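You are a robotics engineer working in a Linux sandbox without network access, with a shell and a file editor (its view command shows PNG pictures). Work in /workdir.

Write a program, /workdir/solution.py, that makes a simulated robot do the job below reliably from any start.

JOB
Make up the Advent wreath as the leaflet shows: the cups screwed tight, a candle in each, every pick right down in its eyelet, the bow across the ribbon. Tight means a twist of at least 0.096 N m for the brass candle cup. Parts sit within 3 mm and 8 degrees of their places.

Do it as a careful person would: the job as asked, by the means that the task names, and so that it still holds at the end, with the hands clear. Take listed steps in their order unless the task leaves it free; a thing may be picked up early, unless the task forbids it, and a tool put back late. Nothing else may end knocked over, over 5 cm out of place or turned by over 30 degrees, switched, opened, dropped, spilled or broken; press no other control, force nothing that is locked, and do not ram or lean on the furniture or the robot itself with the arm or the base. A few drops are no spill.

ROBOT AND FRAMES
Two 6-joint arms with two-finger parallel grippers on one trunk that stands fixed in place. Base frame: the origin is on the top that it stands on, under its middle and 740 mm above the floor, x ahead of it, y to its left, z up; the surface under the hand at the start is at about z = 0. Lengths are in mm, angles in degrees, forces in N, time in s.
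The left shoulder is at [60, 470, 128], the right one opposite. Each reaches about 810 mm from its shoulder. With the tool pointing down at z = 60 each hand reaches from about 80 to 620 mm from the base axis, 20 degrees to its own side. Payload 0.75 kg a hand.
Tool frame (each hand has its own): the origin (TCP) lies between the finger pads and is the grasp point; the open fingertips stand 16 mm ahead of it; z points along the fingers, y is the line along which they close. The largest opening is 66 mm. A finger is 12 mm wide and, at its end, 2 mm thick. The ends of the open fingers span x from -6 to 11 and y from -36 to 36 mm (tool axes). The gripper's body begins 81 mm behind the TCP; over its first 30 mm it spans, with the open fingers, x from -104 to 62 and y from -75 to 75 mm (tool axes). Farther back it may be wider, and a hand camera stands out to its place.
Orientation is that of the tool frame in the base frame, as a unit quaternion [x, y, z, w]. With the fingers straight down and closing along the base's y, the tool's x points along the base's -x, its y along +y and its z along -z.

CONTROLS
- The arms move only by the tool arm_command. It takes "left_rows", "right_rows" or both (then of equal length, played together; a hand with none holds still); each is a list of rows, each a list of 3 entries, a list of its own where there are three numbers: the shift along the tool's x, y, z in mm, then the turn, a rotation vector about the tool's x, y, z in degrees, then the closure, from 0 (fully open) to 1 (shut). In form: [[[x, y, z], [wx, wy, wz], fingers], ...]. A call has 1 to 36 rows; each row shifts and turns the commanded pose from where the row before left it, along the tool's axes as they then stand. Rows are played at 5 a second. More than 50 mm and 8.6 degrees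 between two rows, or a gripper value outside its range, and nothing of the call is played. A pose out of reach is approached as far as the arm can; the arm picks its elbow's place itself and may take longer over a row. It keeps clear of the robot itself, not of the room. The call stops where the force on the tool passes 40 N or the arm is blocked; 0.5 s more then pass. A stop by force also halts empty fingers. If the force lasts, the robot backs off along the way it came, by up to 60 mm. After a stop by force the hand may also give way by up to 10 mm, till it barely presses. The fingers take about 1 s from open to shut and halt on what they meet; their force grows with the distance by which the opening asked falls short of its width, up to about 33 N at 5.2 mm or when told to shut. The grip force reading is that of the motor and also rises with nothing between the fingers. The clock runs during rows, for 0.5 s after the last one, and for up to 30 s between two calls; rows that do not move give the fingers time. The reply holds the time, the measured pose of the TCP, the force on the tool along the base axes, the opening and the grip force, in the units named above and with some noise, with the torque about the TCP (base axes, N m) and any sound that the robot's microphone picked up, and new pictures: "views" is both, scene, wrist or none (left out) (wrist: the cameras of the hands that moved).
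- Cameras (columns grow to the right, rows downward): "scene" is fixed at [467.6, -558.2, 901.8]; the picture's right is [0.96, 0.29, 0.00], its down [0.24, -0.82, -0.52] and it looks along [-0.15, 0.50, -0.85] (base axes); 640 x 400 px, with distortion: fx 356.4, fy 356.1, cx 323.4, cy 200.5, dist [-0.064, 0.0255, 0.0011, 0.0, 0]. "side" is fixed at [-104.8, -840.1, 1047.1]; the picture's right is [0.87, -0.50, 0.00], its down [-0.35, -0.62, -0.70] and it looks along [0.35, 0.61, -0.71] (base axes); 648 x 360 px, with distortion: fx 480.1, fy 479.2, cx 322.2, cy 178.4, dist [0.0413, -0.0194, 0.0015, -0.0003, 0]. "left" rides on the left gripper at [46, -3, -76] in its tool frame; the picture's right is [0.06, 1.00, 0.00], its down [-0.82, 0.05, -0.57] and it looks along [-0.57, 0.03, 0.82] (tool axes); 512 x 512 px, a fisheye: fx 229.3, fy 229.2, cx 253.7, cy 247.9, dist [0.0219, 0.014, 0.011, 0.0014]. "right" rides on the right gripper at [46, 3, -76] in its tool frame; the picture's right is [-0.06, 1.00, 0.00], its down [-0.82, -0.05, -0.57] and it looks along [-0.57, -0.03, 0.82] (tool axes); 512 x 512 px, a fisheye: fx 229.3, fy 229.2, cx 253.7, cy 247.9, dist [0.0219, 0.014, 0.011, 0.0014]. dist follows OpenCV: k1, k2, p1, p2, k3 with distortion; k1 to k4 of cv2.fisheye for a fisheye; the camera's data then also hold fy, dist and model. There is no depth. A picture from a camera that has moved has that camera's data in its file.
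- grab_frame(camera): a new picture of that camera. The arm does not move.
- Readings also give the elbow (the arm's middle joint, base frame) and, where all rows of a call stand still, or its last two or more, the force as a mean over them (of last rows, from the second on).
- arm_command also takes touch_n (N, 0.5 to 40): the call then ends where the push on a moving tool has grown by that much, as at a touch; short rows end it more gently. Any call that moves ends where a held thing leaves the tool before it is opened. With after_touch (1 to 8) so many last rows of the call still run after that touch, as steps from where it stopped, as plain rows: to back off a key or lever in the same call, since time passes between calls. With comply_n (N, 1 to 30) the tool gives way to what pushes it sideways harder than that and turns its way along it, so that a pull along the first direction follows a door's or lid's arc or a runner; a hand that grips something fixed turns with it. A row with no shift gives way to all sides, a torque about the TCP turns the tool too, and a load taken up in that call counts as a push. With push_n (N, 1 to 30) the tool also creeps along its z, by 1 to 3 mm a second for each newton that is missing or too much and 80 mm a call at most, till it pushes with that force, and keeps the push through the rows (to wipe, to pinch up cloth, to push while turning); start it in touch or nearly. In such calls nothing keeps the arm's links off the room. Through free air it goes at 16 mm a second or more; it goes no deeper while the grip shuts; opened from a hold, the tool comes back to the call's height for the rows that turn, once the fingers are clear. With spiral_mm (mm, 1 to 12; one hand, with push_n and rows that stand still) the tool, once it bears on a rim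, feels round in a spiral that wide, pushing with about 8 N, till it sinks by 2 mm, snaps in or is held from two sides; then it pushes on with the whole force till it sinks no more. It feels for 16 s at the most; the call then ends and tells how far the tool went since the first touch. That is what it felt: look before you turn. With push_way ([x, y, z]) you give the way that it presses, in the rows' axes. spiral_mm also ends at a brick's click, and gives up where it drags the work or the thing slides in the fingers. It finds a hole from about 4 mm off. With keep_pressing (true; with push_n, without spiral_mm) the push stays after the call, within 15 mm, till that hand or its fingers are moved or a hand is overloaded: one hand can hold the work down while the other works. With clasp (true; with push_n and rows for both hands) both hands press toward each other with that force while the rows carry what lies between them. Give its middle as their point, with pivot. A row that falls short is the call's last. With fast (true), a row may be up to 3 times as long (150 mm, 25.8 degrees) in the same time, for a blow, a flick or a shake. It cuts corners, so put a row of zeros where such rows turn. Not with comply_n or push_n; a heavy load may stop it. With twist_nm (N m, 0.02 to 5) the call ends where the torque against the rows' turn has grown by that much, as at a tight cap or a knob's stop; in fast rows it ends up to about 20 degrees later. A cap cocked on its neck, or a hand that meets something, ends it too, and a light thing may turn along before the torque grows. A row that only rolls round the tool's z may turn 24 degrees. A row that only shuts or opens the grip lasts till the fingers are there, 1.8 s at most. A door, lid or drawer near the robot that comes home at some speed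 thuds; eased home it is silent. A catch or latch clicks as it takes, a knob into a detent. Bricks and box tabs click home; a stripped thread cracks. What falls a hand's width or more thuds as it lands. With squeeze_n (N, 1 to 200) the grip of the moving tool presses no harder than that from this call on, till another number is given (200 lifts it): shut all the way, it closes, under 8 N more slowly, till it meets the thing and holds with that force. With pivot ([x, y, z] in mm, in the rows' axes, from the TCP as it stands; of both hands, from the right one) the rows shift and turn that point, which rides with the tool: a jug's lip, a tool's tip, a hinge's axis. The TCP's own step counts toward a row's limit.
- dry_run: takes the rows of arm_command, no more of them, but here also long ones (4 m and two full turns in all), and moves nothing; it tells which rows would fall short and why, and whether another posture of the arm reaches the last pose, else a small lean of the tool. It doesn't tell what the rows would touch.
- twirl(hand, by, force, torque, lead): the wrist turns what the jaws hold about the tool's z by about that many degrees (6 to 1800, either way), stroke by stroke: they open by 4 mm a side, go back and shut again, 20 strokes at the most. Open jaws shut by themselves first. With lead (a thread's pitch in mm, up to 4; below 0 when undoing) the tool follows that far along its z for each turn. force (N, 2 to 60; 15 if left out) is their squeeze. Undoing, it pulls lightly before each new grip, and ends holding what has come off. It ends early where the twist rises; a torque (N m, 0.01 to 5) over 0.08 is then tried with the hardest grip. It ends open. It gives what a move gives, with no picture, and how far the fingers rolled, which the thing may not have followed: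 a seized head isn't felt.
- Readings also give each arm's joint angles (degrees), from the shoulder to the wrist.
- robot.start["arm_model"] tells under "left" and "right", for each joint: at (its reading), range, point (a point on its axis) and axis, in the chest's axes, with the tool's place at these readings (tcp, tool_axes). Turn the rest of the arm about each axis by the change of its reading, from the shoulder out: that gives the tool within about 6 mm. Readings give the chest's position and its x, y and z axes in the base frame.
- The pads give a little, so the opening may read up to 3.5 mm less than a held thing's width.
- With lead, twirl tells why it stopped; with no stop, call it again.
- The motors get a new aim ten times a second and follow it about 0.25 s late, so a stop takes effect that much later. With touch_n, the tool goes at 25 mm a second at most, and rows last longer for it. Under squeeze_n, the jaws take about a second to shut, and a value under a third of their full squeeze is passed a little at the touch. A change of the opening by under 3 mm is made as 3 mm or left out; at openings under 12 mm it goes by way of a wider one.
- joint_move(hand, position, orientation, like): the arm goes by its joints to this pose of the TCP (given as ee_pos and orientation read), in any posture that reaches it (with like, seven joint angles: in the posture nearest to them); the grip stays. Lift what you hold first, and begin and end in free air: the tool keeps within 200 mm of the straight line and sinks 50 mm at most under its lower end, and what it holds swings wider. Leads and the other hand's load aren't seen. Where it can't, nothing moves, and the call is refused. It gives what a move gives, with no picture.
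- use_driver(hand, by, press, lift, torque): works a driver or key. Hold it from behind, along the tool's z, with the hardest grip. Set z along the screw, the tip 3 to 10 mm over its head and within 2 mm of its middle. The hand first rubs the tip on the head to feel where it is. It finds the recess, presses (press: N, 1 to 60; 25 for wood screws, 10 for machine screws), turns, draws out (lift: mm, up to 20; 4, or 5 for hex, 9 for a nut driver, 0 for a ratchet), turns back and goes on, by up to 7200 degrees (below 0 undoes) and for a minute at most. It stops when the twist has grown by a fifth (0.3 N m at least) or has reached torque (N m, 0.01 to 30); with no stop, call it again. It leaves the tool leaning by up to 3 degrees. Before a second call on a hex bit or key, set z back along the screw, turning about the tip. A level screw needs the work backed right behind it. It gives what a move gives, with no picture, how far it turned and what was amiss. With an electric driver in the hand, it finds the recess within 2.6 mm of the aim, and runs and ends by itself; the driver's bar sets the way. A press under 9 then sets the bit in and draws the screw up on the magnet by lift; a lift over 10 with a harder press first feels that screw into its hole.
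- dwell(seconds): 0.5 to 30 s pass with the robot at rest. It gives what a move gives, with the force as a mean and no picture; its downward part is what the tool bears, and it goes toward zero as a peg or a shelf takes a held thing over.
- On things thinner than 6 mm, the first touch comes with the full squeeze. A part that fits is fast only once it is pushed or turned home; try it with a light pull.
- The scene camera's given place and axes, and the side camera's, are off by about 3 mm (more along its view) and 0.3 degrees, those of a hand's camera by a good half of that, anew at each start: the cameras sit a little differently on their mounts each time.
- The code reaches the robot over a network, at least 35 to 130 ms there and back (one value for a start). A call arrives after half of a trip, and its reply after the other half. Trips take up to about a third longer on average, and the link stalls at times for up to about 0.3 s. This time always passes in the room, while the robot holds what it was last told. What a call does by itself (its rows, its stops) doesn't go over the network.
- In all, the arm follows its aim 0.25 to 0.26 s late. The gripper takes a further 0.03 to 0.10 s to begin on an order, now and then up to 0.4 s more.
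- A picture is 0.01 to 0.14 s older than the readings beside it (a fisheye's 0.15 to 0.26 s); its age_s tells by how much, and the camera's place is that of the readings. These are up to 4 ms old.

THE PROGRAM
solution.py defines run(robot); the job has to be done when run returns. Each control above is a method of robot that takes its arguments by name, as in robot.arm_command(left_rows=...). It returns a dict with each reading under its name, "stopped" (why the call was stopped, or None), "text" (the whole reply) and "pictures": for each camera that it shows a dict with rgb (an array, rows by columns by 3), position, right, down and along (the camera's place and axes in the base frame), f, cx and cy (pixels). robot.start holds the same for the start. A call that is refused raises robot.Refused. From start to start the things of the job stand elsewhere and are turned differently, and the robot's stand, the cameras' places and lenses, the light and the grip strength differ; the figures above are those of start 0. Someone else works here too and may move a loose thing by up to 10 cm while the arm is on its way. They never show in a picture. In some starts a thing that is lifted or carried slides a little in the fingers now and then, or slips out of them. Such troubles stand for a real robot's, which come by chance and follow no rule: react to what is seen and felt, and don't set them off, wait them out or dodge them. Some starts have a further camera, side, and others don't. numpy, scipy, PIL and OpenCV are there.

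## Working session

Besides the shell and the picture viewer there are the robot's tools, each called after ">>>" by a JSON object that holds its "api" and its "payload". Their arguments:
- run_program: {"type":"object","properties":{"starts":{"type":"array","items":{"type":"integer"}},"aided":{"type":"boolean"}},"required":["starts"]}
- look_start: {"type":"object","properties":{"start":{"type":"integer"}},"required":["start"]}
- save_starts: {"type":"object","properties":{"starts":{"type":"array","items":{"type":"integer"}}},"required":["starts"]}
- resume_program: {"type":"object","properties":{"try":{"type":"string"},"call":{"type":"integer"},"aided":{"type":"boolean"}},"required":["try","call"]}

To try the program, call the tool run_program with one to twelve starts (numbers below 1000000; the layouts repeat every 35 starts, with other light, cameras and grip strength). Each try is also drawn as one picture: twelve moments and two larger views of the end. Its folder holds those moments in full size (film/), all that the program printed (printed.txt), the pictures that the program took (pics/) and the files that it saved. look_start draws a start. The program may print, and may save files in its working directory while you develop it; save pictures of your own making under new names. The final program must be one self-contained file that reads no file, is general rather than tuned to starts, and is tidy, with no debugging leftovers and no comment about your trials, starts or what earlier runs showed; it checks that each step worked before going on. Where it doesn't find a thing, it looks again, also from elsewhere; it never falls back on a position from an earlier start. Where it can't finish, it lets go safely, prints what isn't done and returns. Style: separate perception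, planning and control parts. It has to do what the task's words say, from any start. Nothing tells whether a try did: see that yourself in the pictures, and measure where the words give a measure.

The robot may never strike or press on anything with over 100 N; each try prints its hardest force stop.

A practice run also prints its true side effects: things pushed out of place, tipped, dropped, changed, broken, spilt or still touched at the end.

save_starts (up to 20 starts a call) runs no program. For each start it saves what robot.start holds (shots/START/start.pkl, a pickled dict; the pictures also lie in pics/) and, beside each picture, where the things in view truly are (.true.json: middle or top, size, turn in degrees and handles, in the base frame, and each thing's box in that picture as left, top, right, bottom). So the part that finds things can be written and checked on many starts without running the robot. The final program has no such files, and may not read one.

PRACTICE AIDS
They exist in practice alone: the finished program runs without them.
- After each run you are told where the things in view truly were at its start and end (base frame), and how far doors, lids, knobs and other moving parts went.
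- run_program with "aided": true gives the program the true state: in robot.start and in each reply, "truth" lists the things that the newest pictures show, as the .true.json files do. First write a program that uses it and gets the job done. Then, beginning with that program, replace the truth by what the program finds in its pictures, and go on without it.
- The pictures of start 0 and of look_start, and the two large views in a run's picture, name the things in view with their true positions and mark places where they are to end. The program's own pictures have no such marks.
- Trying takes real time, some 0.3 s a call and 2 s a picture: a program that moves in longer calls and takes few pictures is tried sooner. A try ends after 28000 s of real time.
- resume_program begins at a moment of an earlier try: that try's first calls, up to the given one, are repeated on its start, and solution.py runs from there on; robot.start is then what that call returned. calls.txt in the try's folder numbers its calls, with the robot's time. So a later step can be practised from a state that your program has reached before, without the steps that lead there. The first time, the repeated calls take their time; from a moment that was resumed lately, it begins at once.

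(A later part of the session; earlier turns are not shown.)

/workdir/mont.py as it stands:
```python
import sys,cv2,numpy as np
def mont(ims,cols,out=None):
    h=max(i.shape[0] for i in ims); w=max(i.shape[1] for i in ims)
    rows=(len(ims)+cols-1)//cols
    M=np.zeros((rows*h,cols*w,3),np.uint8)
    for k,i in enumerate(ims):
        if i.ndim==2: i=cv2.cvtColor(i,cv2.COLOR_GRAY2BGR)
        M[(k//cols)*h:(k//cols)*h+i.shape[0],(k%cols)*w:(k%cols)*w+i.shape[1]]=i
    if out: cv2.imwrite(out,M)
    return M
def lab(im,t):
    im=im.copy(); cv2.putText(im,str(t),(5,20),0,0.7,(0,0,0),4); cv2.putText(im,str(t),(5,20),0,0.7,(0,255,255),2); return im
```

```bash
cd /workdir && cat src/p70_cell.py src/p80_job.py devhooks.py build.py ed.py e8.py e9.py
```

```text
class Cell:
    """The two hands and what their cameras have shown of the ring and the parts."""

    def __init__(self, robot):
        self.robot = robot
        self.hands = [Hand(robot, "left"), Hand(robot, "right")]
        self.balance = {hand.name: white_balance(robot.start["pictures"][hand.name]["rgb"]) for hand in self.hands}
        self.ring = self.room = None
        self.sightings = []
        self.loose = []
        self.mounted = []  # pairs of kind and seat

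    def other(self, hand):
        return self.hands[hand is self.hands[0]]

    def nearest_hands(self, point):
        return sorted(self.hands, key=lambda hand: norm(point - hand.kin.shoulder))

    def view(self, hand, picture=None):
        picture = picture or hand.look()
        view = View(hand.kin, picture, hand.reading, hand.opening, self.balance[hand.name])
        if hand.held:
            view.hide(hand.load)
        keep(view)  # dev
        return view

    # ---- moving about ----

    def rim(self, kind, seat):
        return np.r_[seat_points(self.ring)[seat, :2], SEAT_RIM[kind]]

    def facing(self):
        """Bearing of the bow's long axis."""
        return self.ring[2] + np.pi / 2

    def seated(self, kind, seat):
        """The part as it stands when it is right down in its seat."""
        return Part(kind, frame(self.rim(kind, seat) - UP * SEAT_DEPTH[kind] - kind.tip, turn(UP * self.facing())))

    def planner(self, hand, without=None):
        """A planner for the hand that keeps clear of all parts but a loose one or those on a seat."""
        parts = [part for part in self.loose if part is not without]
        self.room.furnish(self.ring, parts + [self.seated(kind, seat) for kind, seat in self.mounted if seat != without])
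        return Planner(self.room, hand, self.other(hand))

    def travel(self, hand, posture):
        hand.go(self.planner(hand).route(posture))

    def park(self, hand):
        if np.abs(hand.q - hand.rest_posture).max() > 5 * DEG:
            self.travel(hand, hand.rest_posture)

    # ---- the ring ----

    def free_seats(self):
        return [seat for seat in range(len(SEAT_ANGLES)) if seat not in [taken for _, taken in self.mounted]]

    def _sight_ring(self, view, turns):
        score, ring, scale = match_ring(view, self.ring, self.free_seats(), 54, turns, np.arange(0.85, 1.16, 0.03))
        found = measure_seats(view, ring, self.free_seats(), scale) if score > 1.8 else {}
        if len(found) < 3:
            return
        self.ring[2] = self.ring[2] if self.sightings else ring[2]
        self.sightings.append((view, found))
        self.ring, _ = calibrate(self.sightings, self.ring)
        self.sightings[-1] = (view, measure_seats(view, self.ring, self.free_seats()) or found)

    def calibrate(self):
        """Find the ring, and the arms' errors from looks at it in several postures."""
        views = [self.view(hand, self.robot.start["pictures"][hand.name]) for hand in self.hands]
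        self.ring = np.r_[find_ring_middle(views), 0.0]
        for hand, view in zip(self.hands, views):
            hand.renew_aim()
            self._sight_ring(view, (np.arange(-12, 13, 2) if self.sightings else np.arange(0, 360, 2)) * DEG)
        self.hands[0].go([self.hands[0].rest_posture])
        for hand in self.hands[::-1]:
            outward = level(bearing(self.ring[:2] - hand.kin.shoulder[:2]))
            far = norm(self.ring[:2] - hand.kin.shoulder[:2])
            for back, z, pitch, lean, roll in ((10, 170, 0, 0, 0), (50, 125, 0, 0, 70), (10, 120, 35, 0, 0),
                                               (50, 125, 0, 0, -70), (40, 130, 10, 25, 0), (40, 130, 10, -25, 0)):
                spot = hand.kin.shoulder + outward * min(far - back, 545 + 200 * np.sin(pitch * DEG))
                rotation = turn(outward * lean * DEG) @ turn(cross(outward, UP) * pitch * DEG) @ axes(-UP, -outward)
                hand.go([hand.kin.solve(frame((*spot[:2], z), rotation @ turn(UP * roll * DEG)))])
                self._sight_ring(self.view(hand), np.arange(-8, 9, 2) * DEG)
            hand.go([hand.rest_posture])
        self.ring, misfit = calibrate(self.sightings, self.ring)
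        log('misfit', misfit, self.ring)  # dev
        self.room = Room(self.ring, [hand.kin.shoulder for hand in self.hands])

    def sight_seat(self, view, kind, seat):
        """The rim of a seat as this view shows it."""
        if kind is CANDLE:
            return self.sight_cup(view, seat).tip + UP * 32
        _, ring, _ = match_ring(view, self.ring, self.free_seats(), 12, np.arange(-4, 5, 2) * DEG)
        found = measure_seats(view, ring, self.free_seats())
        if seat not in found:
            log('   seat not found', list(found))  # dev
            return None
        self.ring, rise = fit_ring(view, found, ring)
        point = view.on_plane(found[seat], RING_Z + rise)
        log('   seat', seat, list(found), point, 'ring', self.ring)  # dev
        return point + UP * (SEAT_RIM[kind] - RING_Z)

    def sight_cup(self, view, seat):
        guess = self.seated(CUP, seat).pose
        cup = measure(CUP, [view], guess, np.r_[8, 8, 1.2, np.full(3, 0.5 * DEG)])
        show(view, cup, 'cup')  # dev
        if cup.quality < 0.55:
            raise Trouble("the cup is not where it was")
        return cup

    # ---- the parts ----

    def survey(self, hands, round_number=0):
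        """Look over the hands' sides of the table and note the loose parts there."""
        views = []
        for hand in hands:
            self.park(self.other(hand))
            side = np.sign(hand.kin.shoulder[1])
            for radius, angle in ((250, -15), (370, -15), (490, -15), (490, -45), (490, -70), (370, -62), (250, -62)):
                outward = level(side * (angle + 9 * (round_number % 3)) * DEG)
                spot = hand.kin.shoulder + outward * (radius - 25 * (round_number % 2))
                self.travel(hand, hand.kin.solve(frame((*spot[:2], 215), axes(-UP, -outward))))
                views.append(self.view(hand))
        self.room.map_ground(views)
        self.loose = [part for part in self.loose if self.nearest_hands(part.middle)[0] not in hands]
        for colour in ("red", "gold", "brown"):
            for spot in coloured_spots(views, colour, Room.MIDDLE, 560):
                near = views_of(views, spot, 3)
                if len(near) > 1 and self._is_new(spot):
                    part = identify(near, spot, colour)
                    if part and self._is_new(part.middle):
                        self.loose.append(part)
        log('survey', *[f'{p.kind.name[:4]} {p.middle.round()} T{p.tilt / DEG:.0f} q{p.quality:.2f};' for p in self.loose])  # dev

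    def _is_new(self, point):
        """Whether something seen there is neither a known part nor belongs to the ring or the room."""
        for part in self.loose + [self.seated(kind, seat) for kind, seat in self.mounted]:
            if np.linalg.norm(place(part.pose, part.kind.corners) - point, axis=1).min() < 17:
                return False
        on_ring = abs(norm(point[:2] - self.ring[:2]) - RING_RADIUS) < 34 and point[2] < RING_Z + 5
        return not on_ring and self.room.fixed[self.room.cells(point)] == 0

    def examine(self, part):
        """Look at a loose part from near by and from several sides; returns what it turns out to be, or None."""
        hand = self.nearest_hands(part.middle)[0]
        self.park(self.other(hand))
        hand.grip(Hand.OPEN)
        postures, views = self.planner(hand).viewpoints(part.middle, 3), []
        while postures:
            postures.sort(key=lambda q: -norm(q - hand.q))
            self.travel(hand, postures.pop())
            views.append(self.view(hand))
        self.loose.remove(part)
        spots = [spot for spot in coloured_spots(views, part.kind.colour, part.middle, 36) if norm(spot - part.middle) < 40]
        found = identify(views, min(spots + [part.middle], key=lambda spot: norm(spot - part.middle)), part.kind.colour) if spots else None
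        if found is None or not self._is_new(found.middle):
            log('examine: nothing')  # dev
            return None
        standing = found.tilt < 3 * DEG
        found = measure(found.kind, views, found.pose, UPRIGHT if standing else ANY_WAY, RACK_Z if standing and found.kind is CANDLE else -np.inf)
        for view in views:  # dev
            show(view, found, 'examine')  # dev
        self.loose.append(found)
        return found

    def find(self, kind):
        """A loose part of that kind, seen from near by."""
        for round_number in range(1, 4):
            for part in sorted(self.loose, key=lambda part: (part.kind is not kind, norm(part.middle[:2] - self.ring[:2]))):
                if part.kind.colour == kind.colour and (part.kind is kind or round_number > 1):
                    found = self.examine(part)
                    if found is None and round_number == 1:
                        break
                    if found and found.kind is kind:
                        return found
            self.survey(self.hands, round_number)
        raise Trouble(f"no {kind.name} is to be seen")


SQUEEZE = 25


class Job:
    """The steps of the leaflet."""

    def __init__(self, robot):
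        self.cell = Cell(robot)

    def pick_up(self, kind, seat):
        """Find a part and take it; returns the hand that holds it."""
        cell = self.cell
        part = cell.find(kind)
        options = [(*cell.planner(hand, part).best_grasp(part, cell.rim(kind, seat), cell.facing()), hand) for hand in cell.hands]
        cost, grasp, direct, hand = min(options, key=lambda option: option[0])
        if grasp is None:
            raise Trouble(f"neither hand can get at the {kind.name}")
        log('grasp', hand.name, 'cost %.1f' % cost, direct, grasp.family[0], grasp.family[1] / DEG)  # dev
        cell.park(cell.other(hand))
        hand.grip(grasp.opening)
        tool = part.pose @ grasp.tool
        cell.travel(hand, hand.kin.solve(shifted(tool, -45 * tool[:3, 2])))
        view = cell.view(hand)
        floor = RACK_Z if kind is CANDLE and part.tilt < 10 * DEG else -np.inf
        seen = measure(kind, [view], part.pose, np.r_[2, 2, 2, np.full(3, 1.5 * DEG)], floor)
        show(view, seen, 'hover')  # dev
        if seen.quality < 0.4:
            raise Trouble(f"the {kind.name} is not where it was")
        tool = seen.pose @ grasp.tool
        hand.follow(hand.line(shifted(tool, -25 * tool[:3, 2]), 10))
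        hand.follow(hand.line(tool, 6))
        log('   at', difference(tool, hand.pose)[:3])  # dev
        hand.settle(tool, within=1.2, tries=1)
        self.close(hand, grasp, seen)
        cell.loose.remove(part)
        hand.follow(hand.line(shifted(hand.pose, 22 * UP), 4), free=False, rest=0)
        hand.follow(hand.line(shifted(hand.pose, 18 * UP), 9))
        return hand

    def close(self, hand, grasp, part):
        width = hand.grip(0, rows=7, squeeze_n=SQUEEZE)
        state(hand, 'closed')  # dev
        if not grasp.width - 5 < width < grasp.width + 4:
            raise Trouble(f"the {part.kind.name} is not between the fingers")
        pose = inverse(hand.pose) @ part.pose
        pose[1, 3] = 0
        hand.held = Part(part.kind, pose)

    def look_at_load(self, hand):
        view = self.cell.view(hand)
        held = measure_held(view, hand.held)
        log('   held moved', difference(hand.held.pose, held.pose) / np.r_[1, 1, 1, DEG, DEG, DEG], 'tip', held.tip, 'q %.2f' % held.quality)  # dev
        show(view.of_load(held.kind), held, 'held')  # dev
        if held.quality < 0.35:
            raise Trouble(f"the {held.kind.name} is not seen in the hand")
        hand.held = held

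    def insert(self, hand, seat):
        cell, kind = self.cell, hand.held.kind
        for looked in (False, True):
            planner = cell.planner(hand, seat)
            _, pose = planner.seating(hand.held, cell.rim(kind, seat), cell.facing())
            if pose is None:
                raise Trouble(f"the {kind.name} cannot be seated as it is held")
            if not looked:
                cell.travel(hand, cell.planner(hand).plain_background(pose @ inverse(hand.held.pose)))
                self.look_at_load(hand)

        def tool_at(point):
            return frame(point - kind.tip, pose[:3, :3]) @ inverse(hand.held.pose)

        rim = cell.rim(kind, seat)
        cell.travel(hand, hand.kin.solve(tool_at(rim + 25 * UP)))
        outward = level(bearing(rim - (hand.pose @ hand.kin.mount())[:3, 3]))
        for along, across in ((0, 0), (1.2, 0), (-1.2, 0), (0, 1.2), (0, -1.2), (2.4, 0), (-2.4, 0)):
            hand.follow(hand.line(tool_at(rim + 14 * UP), 5))
            view = cell.view(hand)
            rim = cell.sight_seat(view, kind, seat)
            show(view, hand.load, 'above', rim)  # dev
            aim = rim + outward * along + cross(UP, outward) * across
            hand.follow(hand.line(tool_at(aim + 5 * UP), 3))
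            before = hand.load.tip - rim  # dev
            hand.follow(hand.line(tool_at(aim - 6 * UP), 2), free=False)
            gap = hand.load.tip - rim
            log('   poke', (along, across), 'before', np.r_[before @ outward, before @ cross(UP, outward), before[2]], 'after', np.r_[gap @ outward, gap @ cross(UP, outward), gap[2]], hand.force)  # dev
            show(cell.view(hand), hand.load, 'poke', rim)  # dev
            if gap[2] < -3:
                break
        else:
            raise Trouble(f"the {kind.name} does not go in")
        aim = np.r_[hand.load.tip[:2], rim[2]]
        for depth in np.arange(9, SEAT_DEPTH[kind] + 1, 3):
            hand.follow(hand.line(tool_at(aim - depth * UP), 2), free=False)
            log('   down', depth, hand.load.tip - rim, hand.force)  # dev
        for push in (3, 6, 10, 15, 20) if kind is not CUP else (2,):
            hand.follow([hand.kin.solve(tool_at(aim - SEAT_DEPTH[kind] * UP), hand.q)], free=False, rest=2, push=-push * UP)
            log('   push', push, hand.load.tip - rim, hand.force)  # dev
        show(cell.view(hand), hand.load, 'pushed', rim)  # dev
        hand.follow([hand.q], free=False, rest=2)
        hand.grip(hand.opening + 16, rows=4)
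        hand.held = None
        cell.mounted.append((kind, seat))
        hand.follow(hand.line(shifted(hand.pose, -45 * hand.pose[:3, 2]), 8))
        view = cell.view(hand)
        show(view, measure(kind, [view], cell.seated(kind, seat).pose, np.r_[5, 5, 5, np.full(3, 3 * DEG)], RING_Z), 'done')  # dev
        tr(cell, view, kind, rim)  # dev
        hand.renew_aim()
import sys,pickle,time,os,traceback; sys.path.insert(0,'/workdir')
from dev import Rec
np.set_printoptions(precision=1,suppress=True,linewidth=250)
REC=[None]
def log(*a):
    r=REC[0]
    with open('dev.txt','a') as f: print('%d %.0f'%(r.n,r.last['time_s']) if r else '',*a,file=f)
def state(h,tag=''):
    log('  ',tag,h.name[0],h.pose[:3,3],'F',h.force,'op',h.opening,h.reply[h.name+'_grasp_force'],h.reply['stopped'] or '')
def keep(view):
    r=REC[0]; view.n=r.n; view.truth=getattr(r,'truth',None)
    with open('views.pkl','ab') as f: pickle.dump((r.n,view.pose,view.kin.errors,view.reading,view.opening),f)
def show(view,part,tag,rim=None):
    kind,pose=part.kind,part.pose
    w=Window(view,pose[:3,3] if rim is None else (pose[:3,3]+rim)/2,kind.size+4,(kind.size+4)/120); im=w.cut(np.ascontiguousarray(view.rgb[...,::-1])); im=np.uint8(255*(np.clip(im,0,255)/255)**.7)
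    im[w.seen<.5]=im[w.seen<.5]*.7+[40,0,0]
    d=w.draw(kind,pose)
    for k,col in((0,(255,255,0)),(1,(0,255,255))):
        for c in cv2.findContours(np.uint8(d[...,k]>.5),cv2.RETR_LIST,cv2.CHAIN_APPROX_NONE)[0]:
            c=c[::3,0]; im[c[:,1],c[:,0]]=col
    if rim is not None:
        c=(rim+np.array([level(a)*3.5 for a in np.arange(12)*np.pi/6])-w.eye)@w.rotation; c=np.int32(c[:,:2]*w.focal/c[:,2:]+w.cells/2).clip(0,w.cells-1); im[c[:,1],c[:,0]]=(255,0,255)
    cv2.putText(im,'%d %s'%(view.n,tag),(3,14),0,.5,(0,255,255),1)
    os.makedirs('fit',exist_ok=True); cv2.imwrite('fit/%04d_%s.png'%(view.n,tag),im)
    with open('fits.pkl','ab') as f: pickle.dump((view.n,tag,kind.name,pose,rim),f)
    if rim is None: log('  ',tag,kind.name,part.middle,'T%.0f q%.2f'%(part.tilt/DEG,part.quality))
def tr(cell,view,kind,p):
    T=view.truth or []
    ring=[t for t in T if t['name']=='fir ring']
    T=[t for t in T if kind.name in t['name'] and ('cup' in t['name'])==(kind is CUP)]
    if T:
        t=min(T,key=lambda t:norm(np.array(t['centre'])[:2]-p[:2])); log('   TRUE',t['name'],t['centre'],'yaw',t['yaw'],'tilt',t['tilt'],t['foot_top_z'],[(r['centre'],r['yaw']) for r in ring])
def recorded(robot):
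    REC[0]=Rec(robot); return REC[0]
def cached_start(cell,robot):
    """calibration and first survey, cached by start"""
    st=robot.start
    key='/workdir/cache/b%d_%d_%d.pkl'%(st['pictures']['left']['rgb'].astype(int).sum()//100000,st['left_ee_pos'][0],st['right_ee_pos'][1])
    if os.path.exists(key):
        cell.ring,cell.hands[0].kin.errors,cell.hands[1].kin.errors,ground,loose=pickle.load(open(key,'rb'))
        cell.room=Room(cell.ring,[h.kin.shoulder for h in cell.hands]); cell.room.ground=ground; cell.loose=[Part(KINDS[k],p,q) for k,p,q in loose]
        for h in cell.hands: h.renew_aim(); h.go([h.rest_posture])
    else:
        cell.calibrate(); cell.survey(cell.hands)
        pickle.dump((cell.ring,cell.hands[0].kin.errors,cell.hands[1].kin.errors,cell.room.ground,[(KINDS.index(p.kind),p.pose,p.quality) for p in cell.loose]),open(key,'wb'))
import glob,sys
def source(): return ''.join(open(f).read() for f in sorted(glob.glob('/workdir/src/p*.py')))
if __name__=='__main__':
    s=source()
    if len(sys.argv)>1:   # experiment: library + dev hooks + experiment file
        s+='\n'+open('/workdir/devhooks.py').read()+'\n'+open(sys.argv[1]).read()
    open('/workdir/solution.py','w').write(s.rstrip()+'\n')
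    compile(s,'solution.py','exec')
def sub(f,a,b):
    f='/workdir/src/'+f if not f.startswith('/') else f
    import glob; f=glob.glob(f+'*')[0]
    s=open(f).read(); assert s.count(a)==1,(f,a,s.count(a)); open(f,'w').write(s.replace(a,b))
def between(f,a,b,new):
    """replace from marker a up to (not including) marker b"""
    import glob; f=glob.glob('/workdir/src/'+f+'*')[0]
    s=open(f).read(); assert s.count(a)==1,(f,a,s.count(a)); i=s.index(a); j=s.index(b,i+1) if b else len(s); open(f,'w').write(s[:i]+new+s[j:])
def probe(job,hand,seat):
    cell,kind=job.cell,hand.held.kind
    for looked in (False,True):
        _,pose=cell.planner(hand,seat).seating(hand.held,cell.rim(kind,seat),cell.facing())
        if not looked:
            cell.travel(hand,cell.planner(hand).plain_background(pose@inverse(hand.held.pose))); job.look_at_load(hand)
    tool_at=lambda p: frame(p-kind.tip,pose[:3,:3])@inverse(hand.held.pose)
    rim=cell.rim(kind,seat); op=hand.opening
    cell.travel(hand,hand.kin.solve(tool_at(rim+30*UP)))
    if abs(hand.opening-op)>.3:
        log('slid'); cell.travel(hand,cell.planner(hand).plain_background(pose@inverse(hand.held.pose))); job.look_at_load(hand); cell.travel(hand,hand.kin.solve(tool_at(rim+30*UP)))
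    out=level(bearing(rim-(hand.pose@hand.kin.mount())[:3,3])); side=cross(UP,out); B=np.array([out,side,UP])
    for away in (8,20,32,45):
        hand.follow(hand.line(tool_at(rim+18*UP+away*(out if kind is not BOW else side)),8))
        view=cell.view(hand); r=cell.sight_seat(view,kind,seat)
        if r is not None: break
    rim=r; show(view,hand.load,'above',rim)
    def poke(a,b):
        aim=rim+a*out+b*side
        hand.follow(hand.line(tool_at(aim+12*UP),5)); hand.settle(tool_at(aim+7*UP),.6,3)
        before=B@(hand.load.tip-rim)
        hand.follow(hand.line(shifted(hand.pose,-UP*(before[2]+8)),2),free=False)
        after=B@(hand.load.tip-rim)
        log('   poke',(a,b),'before',before,'after',after,'IN ' if after[2]<-4.5 else '   ',hand.force,hand.opening)
        return after[2]<-4.5
    ins=[]
    for a,b in ((0,0),(1,0),(-1,0),(2,0),(-2,0),(3,0),(-3,0),(0,1),(0,-1),(0,2),(0,-2),(0,3),(0,-3)):
        if poke(a,b): ins.append((a,b))
        if (a,b)==(0,0): v=cell.view(hand); show(v,hand.load,'poke',rim); tr(cell,v,kind,rim)
        hand.follow(hand.line(shifted(hand.pose,UP*(rim[2]+8-hand.load.tip[2])),3),free=False)
    if not ins: return
    poke(*np.mean(ins,0))
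    aim=np.r_[hand.load.tip[:2],rim[2]]
    for depth in np.arange(11,SEAT_DEPTH[kind]+4,3):
        hand.follow(hand.line(tool_at(aim-depth*UP),2),free=False); log('   down',depth,B@(hand.load.tip-rim),hand.force)
    for push in (3,8,14) if kind is not CUP else (2,):
        hand.follow([hand.kin.solve(tool_at(aim-(2+SEAT_DEPTH[kind])*UP),hand.q)],free=False,rest=2,push=-push*UP); log('   push',push,B@(hand.load.tip-rim),hand.force,hand.opening)
    v=cell.view(hand); show(v,hand.load,'pushed',rim); tr(cell,v,kind,rim)
    hand.grip(hand.opening+16,rows=4); hand.held=None; cell.mounted.append((kind,seat))
    hand.follow(hand.line(shifted(hand.pose,-45*hand.pose[:3,2]),8))
    v=cell.view(hand); show(v,measure(kind,[v],cell.seated(kind,seat).pose,np.r_[5,5,5,np.full(3,3*DEG)],RING_Z),'done'); tr(cell,v,kind,rim); hand.renew_aim()
def run(robot):
    job=Job(recorded(robot)); c=job.cell; cached_start(c,robot)
    k=int(robot.start['pictures']['left']['rgb'].astype(int).sum())//100000%2
    for kind,seat in (((GOLD_BAUBLE,7),(CONE,6),(CUP,0)),((RED_BAUBLE,5),(BOW,4),(CUP,1)))[k]:
        log('=====',kind.name,seat)
        try: probe(job,job.pick_up(kind,seat),seat)
        except Exception as e:
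            log('EXC',traceback.format_exc()[-400:]); return
def run(robot):
    r=recorded(robot); h=Hand(r,'right'); h.renew_aim()
    o=level(50*DEG); q=h.kin.solve(frame((400,-70,130),turn(cross(o,UP)*25*DEG)@axes(-UP,-o)))
    l=Hand(r,'left'); l.renew_aim(); l.go([l.rest_posture]); h.go([q])
    def rep(tag):
        log(tag,np.round((h.aim-a0)/DEG,2).tolist(),np.round((h.reading-r0)/DEG,2).tolist())
    def step(tag,dp,w,n=1):
        p=h.kin.forward(h.aim); h.command([h.kin.solve(nudged(p,np.r_[dp,w]*k/n),h.aim) for k in range(1,n+1)]); rep(tag)
    a0,r0=h.aim,h.reading; Z=np.zeros(3); ax=cross(o,UP)
    for k in range(4): step('still',Z,Z)
    for s in (1,-1):
        for k in range(14): step('turn',Z,s*ax*.15*DEG)
    for s in (1,-1):
        for k in range(14): step('shift',s*UP*1.0,Z)
    for k in range(8): step('dither',(-1)**k*UP*4.0,Z)
    for k in range(8):
        h.command([h.aim+np.eye(6)[1]*(-1)**k*.6*DEG]); rep('shoulder')
    for s in (1,-1):
        for k in range(8): h._joint_move(h.aim+s*np.array([.15,0,.15,.15,.15,.15])*DEG); rep('jm')
    for k in range(3): step('still',Z,Z)
```

View /workdir/start0/pics/000_scene.png

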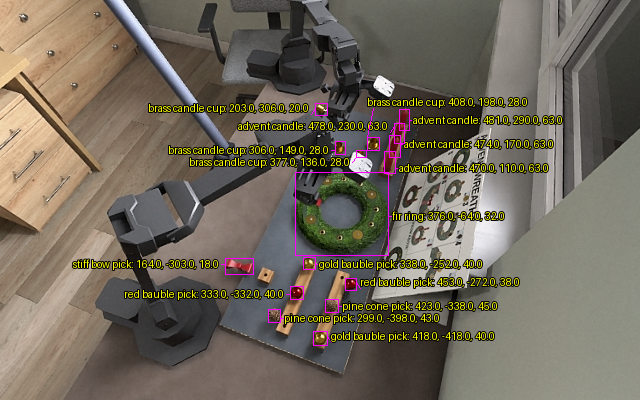

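```bash
cd /workdir && cat dev.py rv.py fv.py lib.py data.py; ls runs; ls runs/016_start1; cat runs/016_start1/dev.txt | cut -c1-220 | head -120
```

```text
import numpy as np, os, pickle, time, cv2
from scipy.spatial.transform import Rotation as Rot
np.set_printoptions(precision=2,suppress=True,linewidth=160)
DOWN=np.diag([-1.,1.,-1.])
def R_of(yaw=0,pitch=0,roll=0):
    return (Rot.from_euler('z',yaw,degrees=True)*Rot.from_euler('y',-pitch,degrees=True)).as_matrix()@DOWN@Rot.from_euler('z',roll,degrees=True).as_matrix()
class Rec:
    """records every call"""
    def __init__(s,robot):
        s._r=robot; s.start=robot.start; s.Refused=robot.Refused; s.n=0; s._save('start',{},robot.start); s.last=robot.start
    def _save(s,name,kw,d):
        e=dict(d)
        if d.get('pictures'):
            e['pictures']={k:{**v,'rgb':cv2.imencode('.png',v['rgb'])[1]} for k,v in d['pictures'].items()}
        with open('log.pkl','ab') as f: pickle.dump((s.n,name,kw,e),f)
    def __getattr__(s,name):
        def f(**kw):
            d=getattr(s._r,name)(**kw); s.n+=1; s._save(name,kw,d)
            if 'left_ee_pos' in d: s.last=d
            s.truth=d.get('truth')
            return d
        return f
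def load(run):
    import glob
    p=sorted(glob.glob(f'/workdir/runs/{run}*/log.pkl'),key=len)[0]; out=[]
    with open(p,'rb') as f:
        while True:
            try: n,name,kw,e=pickle.load(f)
            except EOFError: break
            for k,v in (e.get('pictures') or {}).items(): v['rgb']=cv2.imdecode(v['rgb'],1)
            out.append((n,name,kw,e))
    return out
class Arm:
    def __init__(s,robot,h): s.r=robot; s.h=h; s.g=0
    def pose(s):
        d=s.r.last; return np.array(d[s.h+'_ee_pos'],float),Rot.from_quat(d[s.h+'_orientation']).as_matrix()
    def rows(s,rows,**kw):
        return s.r.arm_command(**{s.h+'_rows':rows},**kw)
    def show(s,tag=''):
        d=s.r.last; h=s.h
        print(s.r.n,tag,h,d['time_s'],d[h+'_ee_pos'],'F',d[h+'_force'],'T',d[h+'_ft_torque'],'op',d[h+'_opening'],d[h+'_grasp_force'],d['stopped'])
    def rel(s,dp,g=None,n=1,hold=1,**kw):
        if g is not None: s.g=g
        p0,R0=s.pose()
        return s.rows([[list(R0.T@np.array(dp,float)/n),[0,0,0],s.g]]*n+[[[0,0,0],[0,0,0],s.g]]*hold,**kw)
    def move(s,p,R,g=None,step=25,hold=1,quiet=False,**kw):
        if g is not None: s.g=g
        g=s.g
        p0,R0=s.pose(); p=np.array(p,float)
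        rv=Rot.from_matrix(R0.T@R).as_rotvec(degrees=True)
        n=int(max(1,np.ceil(np.linalg.norm(p-p0)/step),np.ceil(np.linalg.norm(rv)/7)))
        rows=[]
        for i in range(n):
            Ri=R0@Rot.from_rotvec(rv*i/n,degrees=True).as_matrix()
            rows.append([list(Ri.T@(p-p0)/n),list(rv/n),g])
        rows+=[[[0,0,0],[0,0,0],g]]*hold
        d=s.rows(rows,**kw)
        p1,R1=s.pose()
        if not quiet: print(s.r.n,s.h,'err',(p1-p).round(1),Rot.from_matrix(R.T@R1).as_rotvec(degrees=True).round(1),d['stopped'],d[s.h+'_force'],d['time_s'])
        return d
# rebuild the views and fits of a run
from lib import *
import glob
def _stream(p):
    out=[]
    if not glob.glob(p): return out
    with open(p,'rb') as f:
        while True:
            try: out.append(pickle.load(f))
            except EOFError: return out
class Run:
    def __init__(s,run):
        s.L={n:(name,kw,e) for n,name,kw,e in load(run)}; d=sorted(glob.glob(f'/workdir/runs/{run}*'),key=len)[0]
        s.start=s.L[0][2]; s.V={v[0]:v for v in _stream(d+'/views.pkl')}; s.F=_stream(d+'/fits.pkl')
        import os
        if os.path.exists(d+'/start.pkl'): s.start=pickle.load(open(d+'/start.pkl','rb'))
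    def view(s,n):
        name,kw,e=s.L[n]; h=kw.get('camera') or ('left' if 'left_rows' in kw else 'right'); kin=Kinematics(s.start,h); _,pose,err,reading,opening=s.V[n]; kin.errors=err
        v=View(kin,e['pictures'][h],reading,opening,white_balance(s.start['pictures'][h]['rgb'])); v.n=n; v.truth=e.get('truth'); v.tool=v.pose@inverse(kin.mount()); return v
    def fit(s,n):
        for m,tag,name,pose,rim in s.F:
            if m==n: return Part([k for k in KINDS if k.name==name][0],pose),rim
def over(view,part,text='',half=None,floor=-np.inf):
    half=half or part.kind.size+4
    w=Window(view,part.middle,half,half/150); im=w.cut(np.ascontiguousarray(view.rgb[...,::-1])); im=np.uint8(255*(np.clip(im,0,255)/255)**.7)
    d=w.draw(part.kind,part.pose,floor)
    for k,col in((0,(255,255,0)),(1,(0,255,255))):
        for c in cv2.findContours(np.uint8(d[...,k]>.5),cv2.RETR_LIST,cv2.CHAIN_APPROX_NONE)[0]:
            c=c[::3,0]; im[c[:,1],c[:,0]]=col
    return lab(im,text)
np.set_printoptions(precision=1,suppress=True,linewidth=200)
# fv.py run first-last [tags] [cols]: montage of fit overlays
import sys,glob,cv2
from mont import *
ims=[]
for run in sys.argv[1].split(','):
  for f in sorted(glob.glob(f'runs/{run}/fit/*.png')):
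    n,tag=f.split('/')[-1][:-4].split('_')
    if any(int(p.split('-')[0])<=int(n)<=int(p.split('-')[-1]) for p in sys.argv[2].split(',')) and (len(sys.argv)<4 or sys.argv[3]=='all' or tag in sys.argv[3].split(',')): ims.append(cv2.resize(cv2.imread(f),(240,240)))
mont(ims[:42],min(len(ims),int(sys.argv[4]) if len(sys.argv)>4 else 6),'v/a.png'); print(len(ims))
import glob
log=keep=show=state=tr=lambda *a,**k:None
for _f in sorted(glob.glob('/workdir/src/p*.py')): exec(compile(open(_f).read(),_f,'exec'))
from dev import load
from mont import mont,lab
import pickle,json,sys,time
from lib import *
import glob,os
np.set_printoptions(precision=2,suppress=True,linewidth=200)
def dataset(run):
    """views of a data run with calibrated kinematics: list of (n,hand,tag,view), truth in own frame"""
    d=glob.glob(f'/workdir/runs/{run}')[0]; L=load(run); st=L[0][3]; last=st
    K={h:Kinematics(st,h) for h in('left','right')}; bal={h:white_balance(st['pictures'][h]['rgb']) for h in K}
    ring,K['left'].errors,K['right'].errors,off=pickle.load(open(d+'/cal.pkl','rb'))
    tags={}
    with open(d+'/views.pkl','rb') as f:
        while True:
            try: v=pickle.load(f); tags[v[0]]=v[2]
            except EOFError: break
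    V=[]
    for n,name,kw,e in L:
        if 'left_ee_pos' in e: last=e
        for h,p in (e.get('pictures') or {}).items():
            if h in K and n in tags:
                v=View(K[h],p,np.radians(last[h+'_joint angles'])[Kinematics.JOINTS],last[h+'_opening'],bal[h]); v.n,v.hand,v.tag,v.raw,v.truth=n,h,tags[n],p['rgb'],e.get('truth'); V.append(v)
    return V,[dict(t,p=np.array(t['centre'])+off) for t in st['truth']],ring,K
STARTS=[0,2,5,6,8,14,18,21,23,32]
NM={'bra':CUP,'pin':CONE,'gol':GOLD_BAUBLE,'red':RED_BAUBLE,'sti':BOW,'adv':CANDLE}
def closeups(s,pre='014'):
    V,T,ring,K=dataset(f'{pre}_start{s}'); G={}
    for v in V:
        if v.tag.startswith('close'): G.setdefault(v.tag,[]).append(v)
    for tag,vs in G.items():
        _,name,c=tag.split('|'); c=np.array(c.split(),float); t=min(T,key=lambda t:norm(np.array(t['centre'])-c))
        yield t,NM[name[:3]],vs,[v for v in V if v.tag=='survey']
def overlay(v,kind,pose,floor=-50,half=48,cell=.4,centre=None,gamma=.7):
    w=Window(v,pose[:3,3] if centre is None else centre,half,cell); im=w.cut(np.ascontiguousarray(v.rgb[...,::-1])); im=np.uint8(255*(np.clip(im,0,255)/255)**gamma)
    im[w.seen<.5]=im[w.seen<.5]*.7+[40,0,0]
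    d=w.draw(kind,pose,floor)
    for k,col in((0,(255,255,0)),(1,(0,255,255))):
        cs,_=cv2.findContours(np.uint8(d[...,k]>.5),cv2.RETR_LIST,cv2.CHAIN_APPROX_NONE)
        for c in cs:
            c=c[::3,0]; im[c[:,1],c[:,0]]=col
    return im
002_start1
004_start0
005_start0
005_start12
005_start5
006_start0
006_start1
007_start0
007_start1
008_start0
009_start0
009_start1
010_start1
011_start1
012_start1
013_start1
014_start0
014_start14
014_start18
014_start2
014_start21
014_start23
014_start32
014_start5
014_start6
014_start8
015_start1
015_start3
016_start1
016_start3
016_start4
016_start7
017_start3
calls.txt
dev.txt
film.png
fit
fits.pkl
log.pkl
printed.txt
solution.py
views.pkl
4 7 ===== gold bauble 7
12 30    examine gold bauble [ 353.4 -205.8   51.2] T0 q0.80
12 30    examine gold bauble [ 353.4 -205.8   51.2] T0 q0.80
12 30    examine gold bauble [ 353.4 -205.8   51.2] T0 q0.80
12 30 grasp right cost 0.6 True 0.0 25.0
15 39    hover gold bauble [ 353.4 -205.3   50.2] T1 q0.78
17 43    at [-0.2  0.3  1. ]
18 45    closed r [ 351.5 -206.2   57.9] F [ 0.1 -0.   0.1] op 28.4 23.0 
22 52    held moved [-0.4  0.3 -0.3  2.1 -1.2 -1.3] tip [15.7 -1.4 40.4] q 0.76
22 52    held gold bauble [1.1 0.3 7.5] T156 q0.76
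25 57    seat 7 [6, 7, 8] [392.8  45.4  44.4] ring [368.2 -46.6   4.7]
30 64    poke (0, 0) before [ 0.8 -0.   7.2] after [ 0.9 -0.3 -9.6] IN  [1.7 0.8 1.2] 28.4
31 64    TRUE gold bauble pick [382.0, 48.0, 59.0] yaw -74.0 tilt 2 [33.0, 85.0] [([359.0, -42.0, 32.0], 1.0)]
37 74    poke (1, 0) before [2.2 1.2 8.4] after [ 4.7  1.4 -0.8]     [-0.9 -1.5  6.5] 28.4
43 82    poke (-1, 0) before [-0.3  0.4  9.7] after [ 4.3  0.1 -0.1]     [ 0.4 -0.1  7.1] 28.4
49 90    poke (2, 0) before [1.2 1.4 3.6] after [ 5.8  1.7 -0.6]     [0.4 1.  6. ] 28.4
55 98    poke (-2, 0) before [-2.7 -0.3  7.1] after [ 2.2 -0.6 -1.3]     [1.2 2.1 6.6] 28.4
61 107    poke (3, 0) before [4.8 1.3 7.5] after [ 7.7  0.8 -3. ]     [1.  1.1 5.9] 28.4
67 116    poke (-3, 0) before [-5.   1.5  6.6] after [-2.2  1.6 -4.9] IN  [0.3 0.8 4.8] 28.4
73 124    poke (0, 1) before [0.2 1.7 6.6] after [ 1.1  3.9 -4.9] IN  [0.7 0.8 3.6] 28.4
79 133    poke (0, -1) before [ 0.8 -0.1  6.8] after [ 0.5  0.2 -6.1] IN  [ 0.4 -1.   4.6] 28.4
83 140    poke (0, 2) before [-0.   1.6  6.9] after [ 0.5  1.2 -5.5] IN  [-0.4  0.7  1.6] 28.4
89 148    poke (0, -2) before [ 0.3 -0.7  8.6] after [-0.9  1.9 -7.8] IN  [1.2 0.  2.9] 28.4
95 157    poke (0, 3) before [-0.3  4.8  7.3] after [-1.   5.1 -7.7] IN  [ 1.  -0.4  3.8] 28.4
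101 166    poke (0, -3) before [ 2.  -2.2  7.9] after [ -1.8  -0.9 -11.7] IN  [-0.4 -2.9  2. ] 28.4
107 175    poke (np.float64(-0.375), np.float64(0.0)) before [-1.3  0.6  4.8] after [-1.2  0.5 -8.3] IN  [0.3 0.2 1.1] 28.4
108 177    down 11.0 [-0.2  0.7 -9.4] [2.2 4.7 1. ]
109 178    down 14.0 [ -1.1   0.5 -13.5] [-0.1  0.1  3. ]
110 179    down 17.0 [ -0.4   0.6 -15.3] [-1.8 -1.4  1.3]
111 181    down 20.0 [ -0.5   0.4 -17.2] [-0.1  0.4  2.9]
112 182    push 3 [ -1.1   0.5 -20.9] [-0.7 -0.6  5.3] 28.4
113 183    push 8 [ -2.3   0.4 -21.4] [2.5 4.4 4.2] 28.4
114 185    push 14 [ -3.9   0.2 -21.1] [3.3 6.5 7.3] 28.4
115 186    TRUE gold bauble pick [375.0, 37.0, 53.0] yaw -55.0 tilt 56 [21.0, 85.0] [([358.0, -42.0, 32.0], 2.0)]
118 190    done gold bauble [391.2  44.7  57.4] T0 q0.73
118 190    TRUE gold bauble pick [376.0, 39.0, 54.0] yaw -47.0 tilt 68 [25.0, 84.0] [([358.0, -42.0, 32.0], 2.0)]
119 191 ===== pine cone 6
127 214    examine pine cone [ 442.5 -286.5   52. ] T0 q0.72
127 214    examine pine cone [ 442.5 -286.5   52. ] T0 q0.72
127 214    examine pine cone [ 442.5 -286.5   52. ] T0 q0.72
127 214 grasp right cost 0.5 True -3.0 25.0
130 223    hover pine cone [ 445.5 -283.4   49.2] T2 q0.70
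132 227    at [ 0.   0.2 -0.3]
133 229    closed r [ 443.7 -284.8   52.5] F [ 0.1 -0.2  0.1] op 27.4 23.2 
137 237    held moved [-1.4  0.3 -0.9  0.1  6.4 -0.4] tip [18.1  0.  35.4] q 0.65
137 237    held pine cone [-1.8  0.3  3. ] T149 q0.65
140 241    seat 6 [5, 6] [459.4 -20.9  45.3] ring [368.  -46.7   4.7]
145 248    poke (0, 0) before [-0.3  1.1  8. ] after [ 0.6  1.8 -2.3]     [-0.5  0.9  4.2] 27.4
146 249    TRUE pine cone pick [445.0, -19.0, 75.0] yaw -76.0 tilt 2 [44.0, 106.0] [([358.0, -42.0, 32.0], 2.0)]
152 258    poke (1, 0) before [ 1.1 -0.6  6.6] after [ 2.9 -0.1 -3.9]     [1.6 1.1 3. ] 27.4
158 266    poke (-1, 0) before [0.1 1.2 8. ] after [-0.4  2.3 -2.5]     [-1.9 -3.   6.6] 27.4
164 275    poke (2, 0) before [1.5 0.6 6.8] after [ 3.3  1.1 -2.4]     [1.3 0.1 4.4] 27.4
170 284    poke (-2, 0) before [-1.3  0.3  8.9] after [ 0.7 -0.4 -2.5]     [0.  0.2 5.6] 27.4
176 293    poke (3, 0) before [3.9 0.1 9. ] after [ 5.9  0.1 -5.3] IN  [1.7 0.4 5.1] 25.7
182 302    poke (-3, 0) before [-2.5  0.1  6.5] after [-1.1  0.9 -4.2]     [0.4 0.6 0.9] 25.7
188 310    poke (0, 1) before [-0.5  1.2  6.5] after [ 0.7  2.  -6. ] IN  [-1.  -0.4  4.2] 25.7
194 319    poke (0, -1) before [-0.4 -1.   5.4] after [-0.2 -0.6 -5.8] IN  [-0.2 -0.9  3.1] 25.7
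200 327    poke (0, 2) before [-1.   2.7  6.3] after [-1.2  3.5 -5.8] IN  [-0.4 -1.   4.3] 25.7
206 336    poke (0, -2) before [ 2.7 -1.7  9.2] after [ 5.6 -0.9 -6.8] IN  [0.8 1.2 6.6] 25.4
212 345    poke (0, 3) before [0.8 4.8 7.8] after [ 0.1  5.5 -6.9] IN  [ 0.2 -0.3  1.1] 25.4
218 354    poke (0, -3) before [-0.9 -2.6  6.9] after [-1.5 -2.8 -6.9] IN  [-0.6 -0.2  1.9] 25.4
222 360    poke (np.float64(0.42857142857142855), np.float64(0.0)) before [-0.   0.7  6.9] after [ 1.1  2.2 -7. ] IN  [ 0.1 -0.2  3.3] 25.4
223 362    down 11.0 [ 3.1  2.4 -7.7] [-0.2 -0.3  4.2]
224 364    down 14.0 [ 4.8  2.6 -8.1] [0.7 1.  6.4]
225 365    down 17.0 [ 6.3  2.8 -8.7] [1.8 1.4 7.9]
226 368    down 20.0 [ 6.6  2.9 -8.6] [ 0.4 -1.3  7.8]
227 369    push 3 [ 6.6  2.9 -9. ] [ 1.4  0.3 11. ] 25.1
228 370    push 8 [  2.9   3.3 -16.1] [ 3.   2.4 12. ] 24.4
229 372    push 14 [ -0.4   2.7 -18.9] [ 4.1  4.2 11.6] 22.8
230 373    TRUE pine cone pick [444.0, -19.0, 73.0] yaw -84.0 tilt 19 [38.0, 109.0] [([358.0, -42.0, 32.0], 2.0)]
233 377    done pine cone [462.7 -24.   62.6] T1 q0.13
233 377    TRUE pine cone pick [523.0, 45.0, 19.0] yaw -9.0 tilt 87 [-2.0, 40.0] [([358.0, -42.0, 32.0], 2.0)]
234 378 ===== cup 0
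243 405    examine cup [353.7 201.7  27.7] T0 q0.89
243 405    examine cup [353.7 201.7  27.7] T0 q0.89
243 405    examine cup [353.7 201.7  27.7] T0 q0.89
243 405 grasp left cost 2.4 True 11.0 35.0
246 417    hover cup [357.2 198.4  27.8] T1 q0.80
248 421    at [-1.6  0.  -0.1]
250 424    closed l [355.3 198.5  45.5] F [ 0.5 -0.2  0.5] op 27.1 21.6 
254 433    held moved [-1.3 -0.  -2.7  0.   3.9 -0.5] tip [17.8 -0.  25. ] q 0.92
254 433    held cup [ 7.7 -0.  12.6] T141 q0.92
257 437    seat 0 [0, 5] [ 436.7 -113.8   44.8] ring [368.4 -47.7   4.7]
260 442    poke (0, 0) before [-0.6 -0.6  6.8] after [ 0.8 -1.1 -2.7]     [0.8 1.  4.1] 27.1
261 443    TRUE brass candle cup [427.0, -110.0, 64.0] yaw 100.0 tilt 3 [47.0, 81.0] [([358.0, -43.0, 32.0], 2.0)]
267 451    poke (1, 0) before [1.1 0.1 9.2] after [ 3.2 -0.8 -0.9]     [-0.8  3.4  3.6] 27.1
271 458    poke (-1, 0) before [-0.9 -0.   7.2] after [ 0.9 -0.1 -0.7]     [ 1.2 -0.6  2.7] 27.1
275 464    poke (2, 0) before [ 2.2 -0.   7.4] after [ 3.2 -0.2 -3.7]     [0.1 1.1 5.5] 27.1
281 472    poke (-2, 0) before [-1.5 -0.5  6.3] after [-0.4 -0.3 -1.1]     [0.  0.8 3.7] 27.1
287 480    poke (3, 0) before [1.9 0.5 3.2] after [ 1.1 -0.4 -3.6]     [ 0.1 -0.4  7.8] 27.1
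293 489    poke (-3, 0) before [-3.3 -0.8  7.4] after [-1.4 -0.9 -1.2]     [-0.4  0.9  3.9] 27.1
299 497    poke (0, 1) before [-1.   1.1  2.9] after [3.5 1.6 0.5]     [ 0.1 -0.4  2.4] 27.1
305 505    poke (0, -1) before [-1.8 -1.2  3.7] after [-1.9 -1.4 -3.8]     [-1.6  1.1  1.7] 27.1
311 513    poke (0, 2) before [-1.5  2.4  4.5] after [ 1.   1.7 -0.2]     [ 0.7 -2.5  6.3] 27.1
317 521    poke (0, -2) before [ 0.7 -2.  10.7] after [ 2.7 -1.9  0.3]     [-2.   1.7  4. ] 27.1
323 530    poke (0, 3) before [0.2 2.2 8.7] after [ 2.6  0.3 -1.5]     [-0.7  1.5  7.1] 27.1
327 536    poke (0, -3) before [-0.2 -3.1  6.8] after [ 1.7 -2.5 -1.6]     [0.  2.9 4.2] 27.1
```

```bash
cd /workdir && python fv.py 016_start1,016_start3,016_start4,016_start7 0-900 above,poke,held 7; cat mont.py
```

```text
26
import sys,cv2,numpy as np
def mont(ims,cols,out=None):
    h=max(i.shape[0] for i in ims); w=max(i.shape[1] for i in ims)
    rows=(len(ims)+cols-1)//cols
    M=np.zeros((rows*h,cols*w,3),np.uint8)
    for k,i in enumerate(ims):
        if i.ndim==2: i=cv2.cvtColor(i,cv2.COLOR_GRAY2BGR)
        M[(k//cols)*h:(k//cols)*h+i.shape[0],(k%cols)*w:(k%cols)*w+i.shape[1]]=i
    if out: cv2.imwrite(out,M)
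    return M
def lab(im,t):
    im=im.copy(); cv2.putText(im,str(t),(5,20),0,0.7,(0,0,0),4); cv2.putText(im,str(t),(5,20),0,0.7,(0,255,255),2); return im
```

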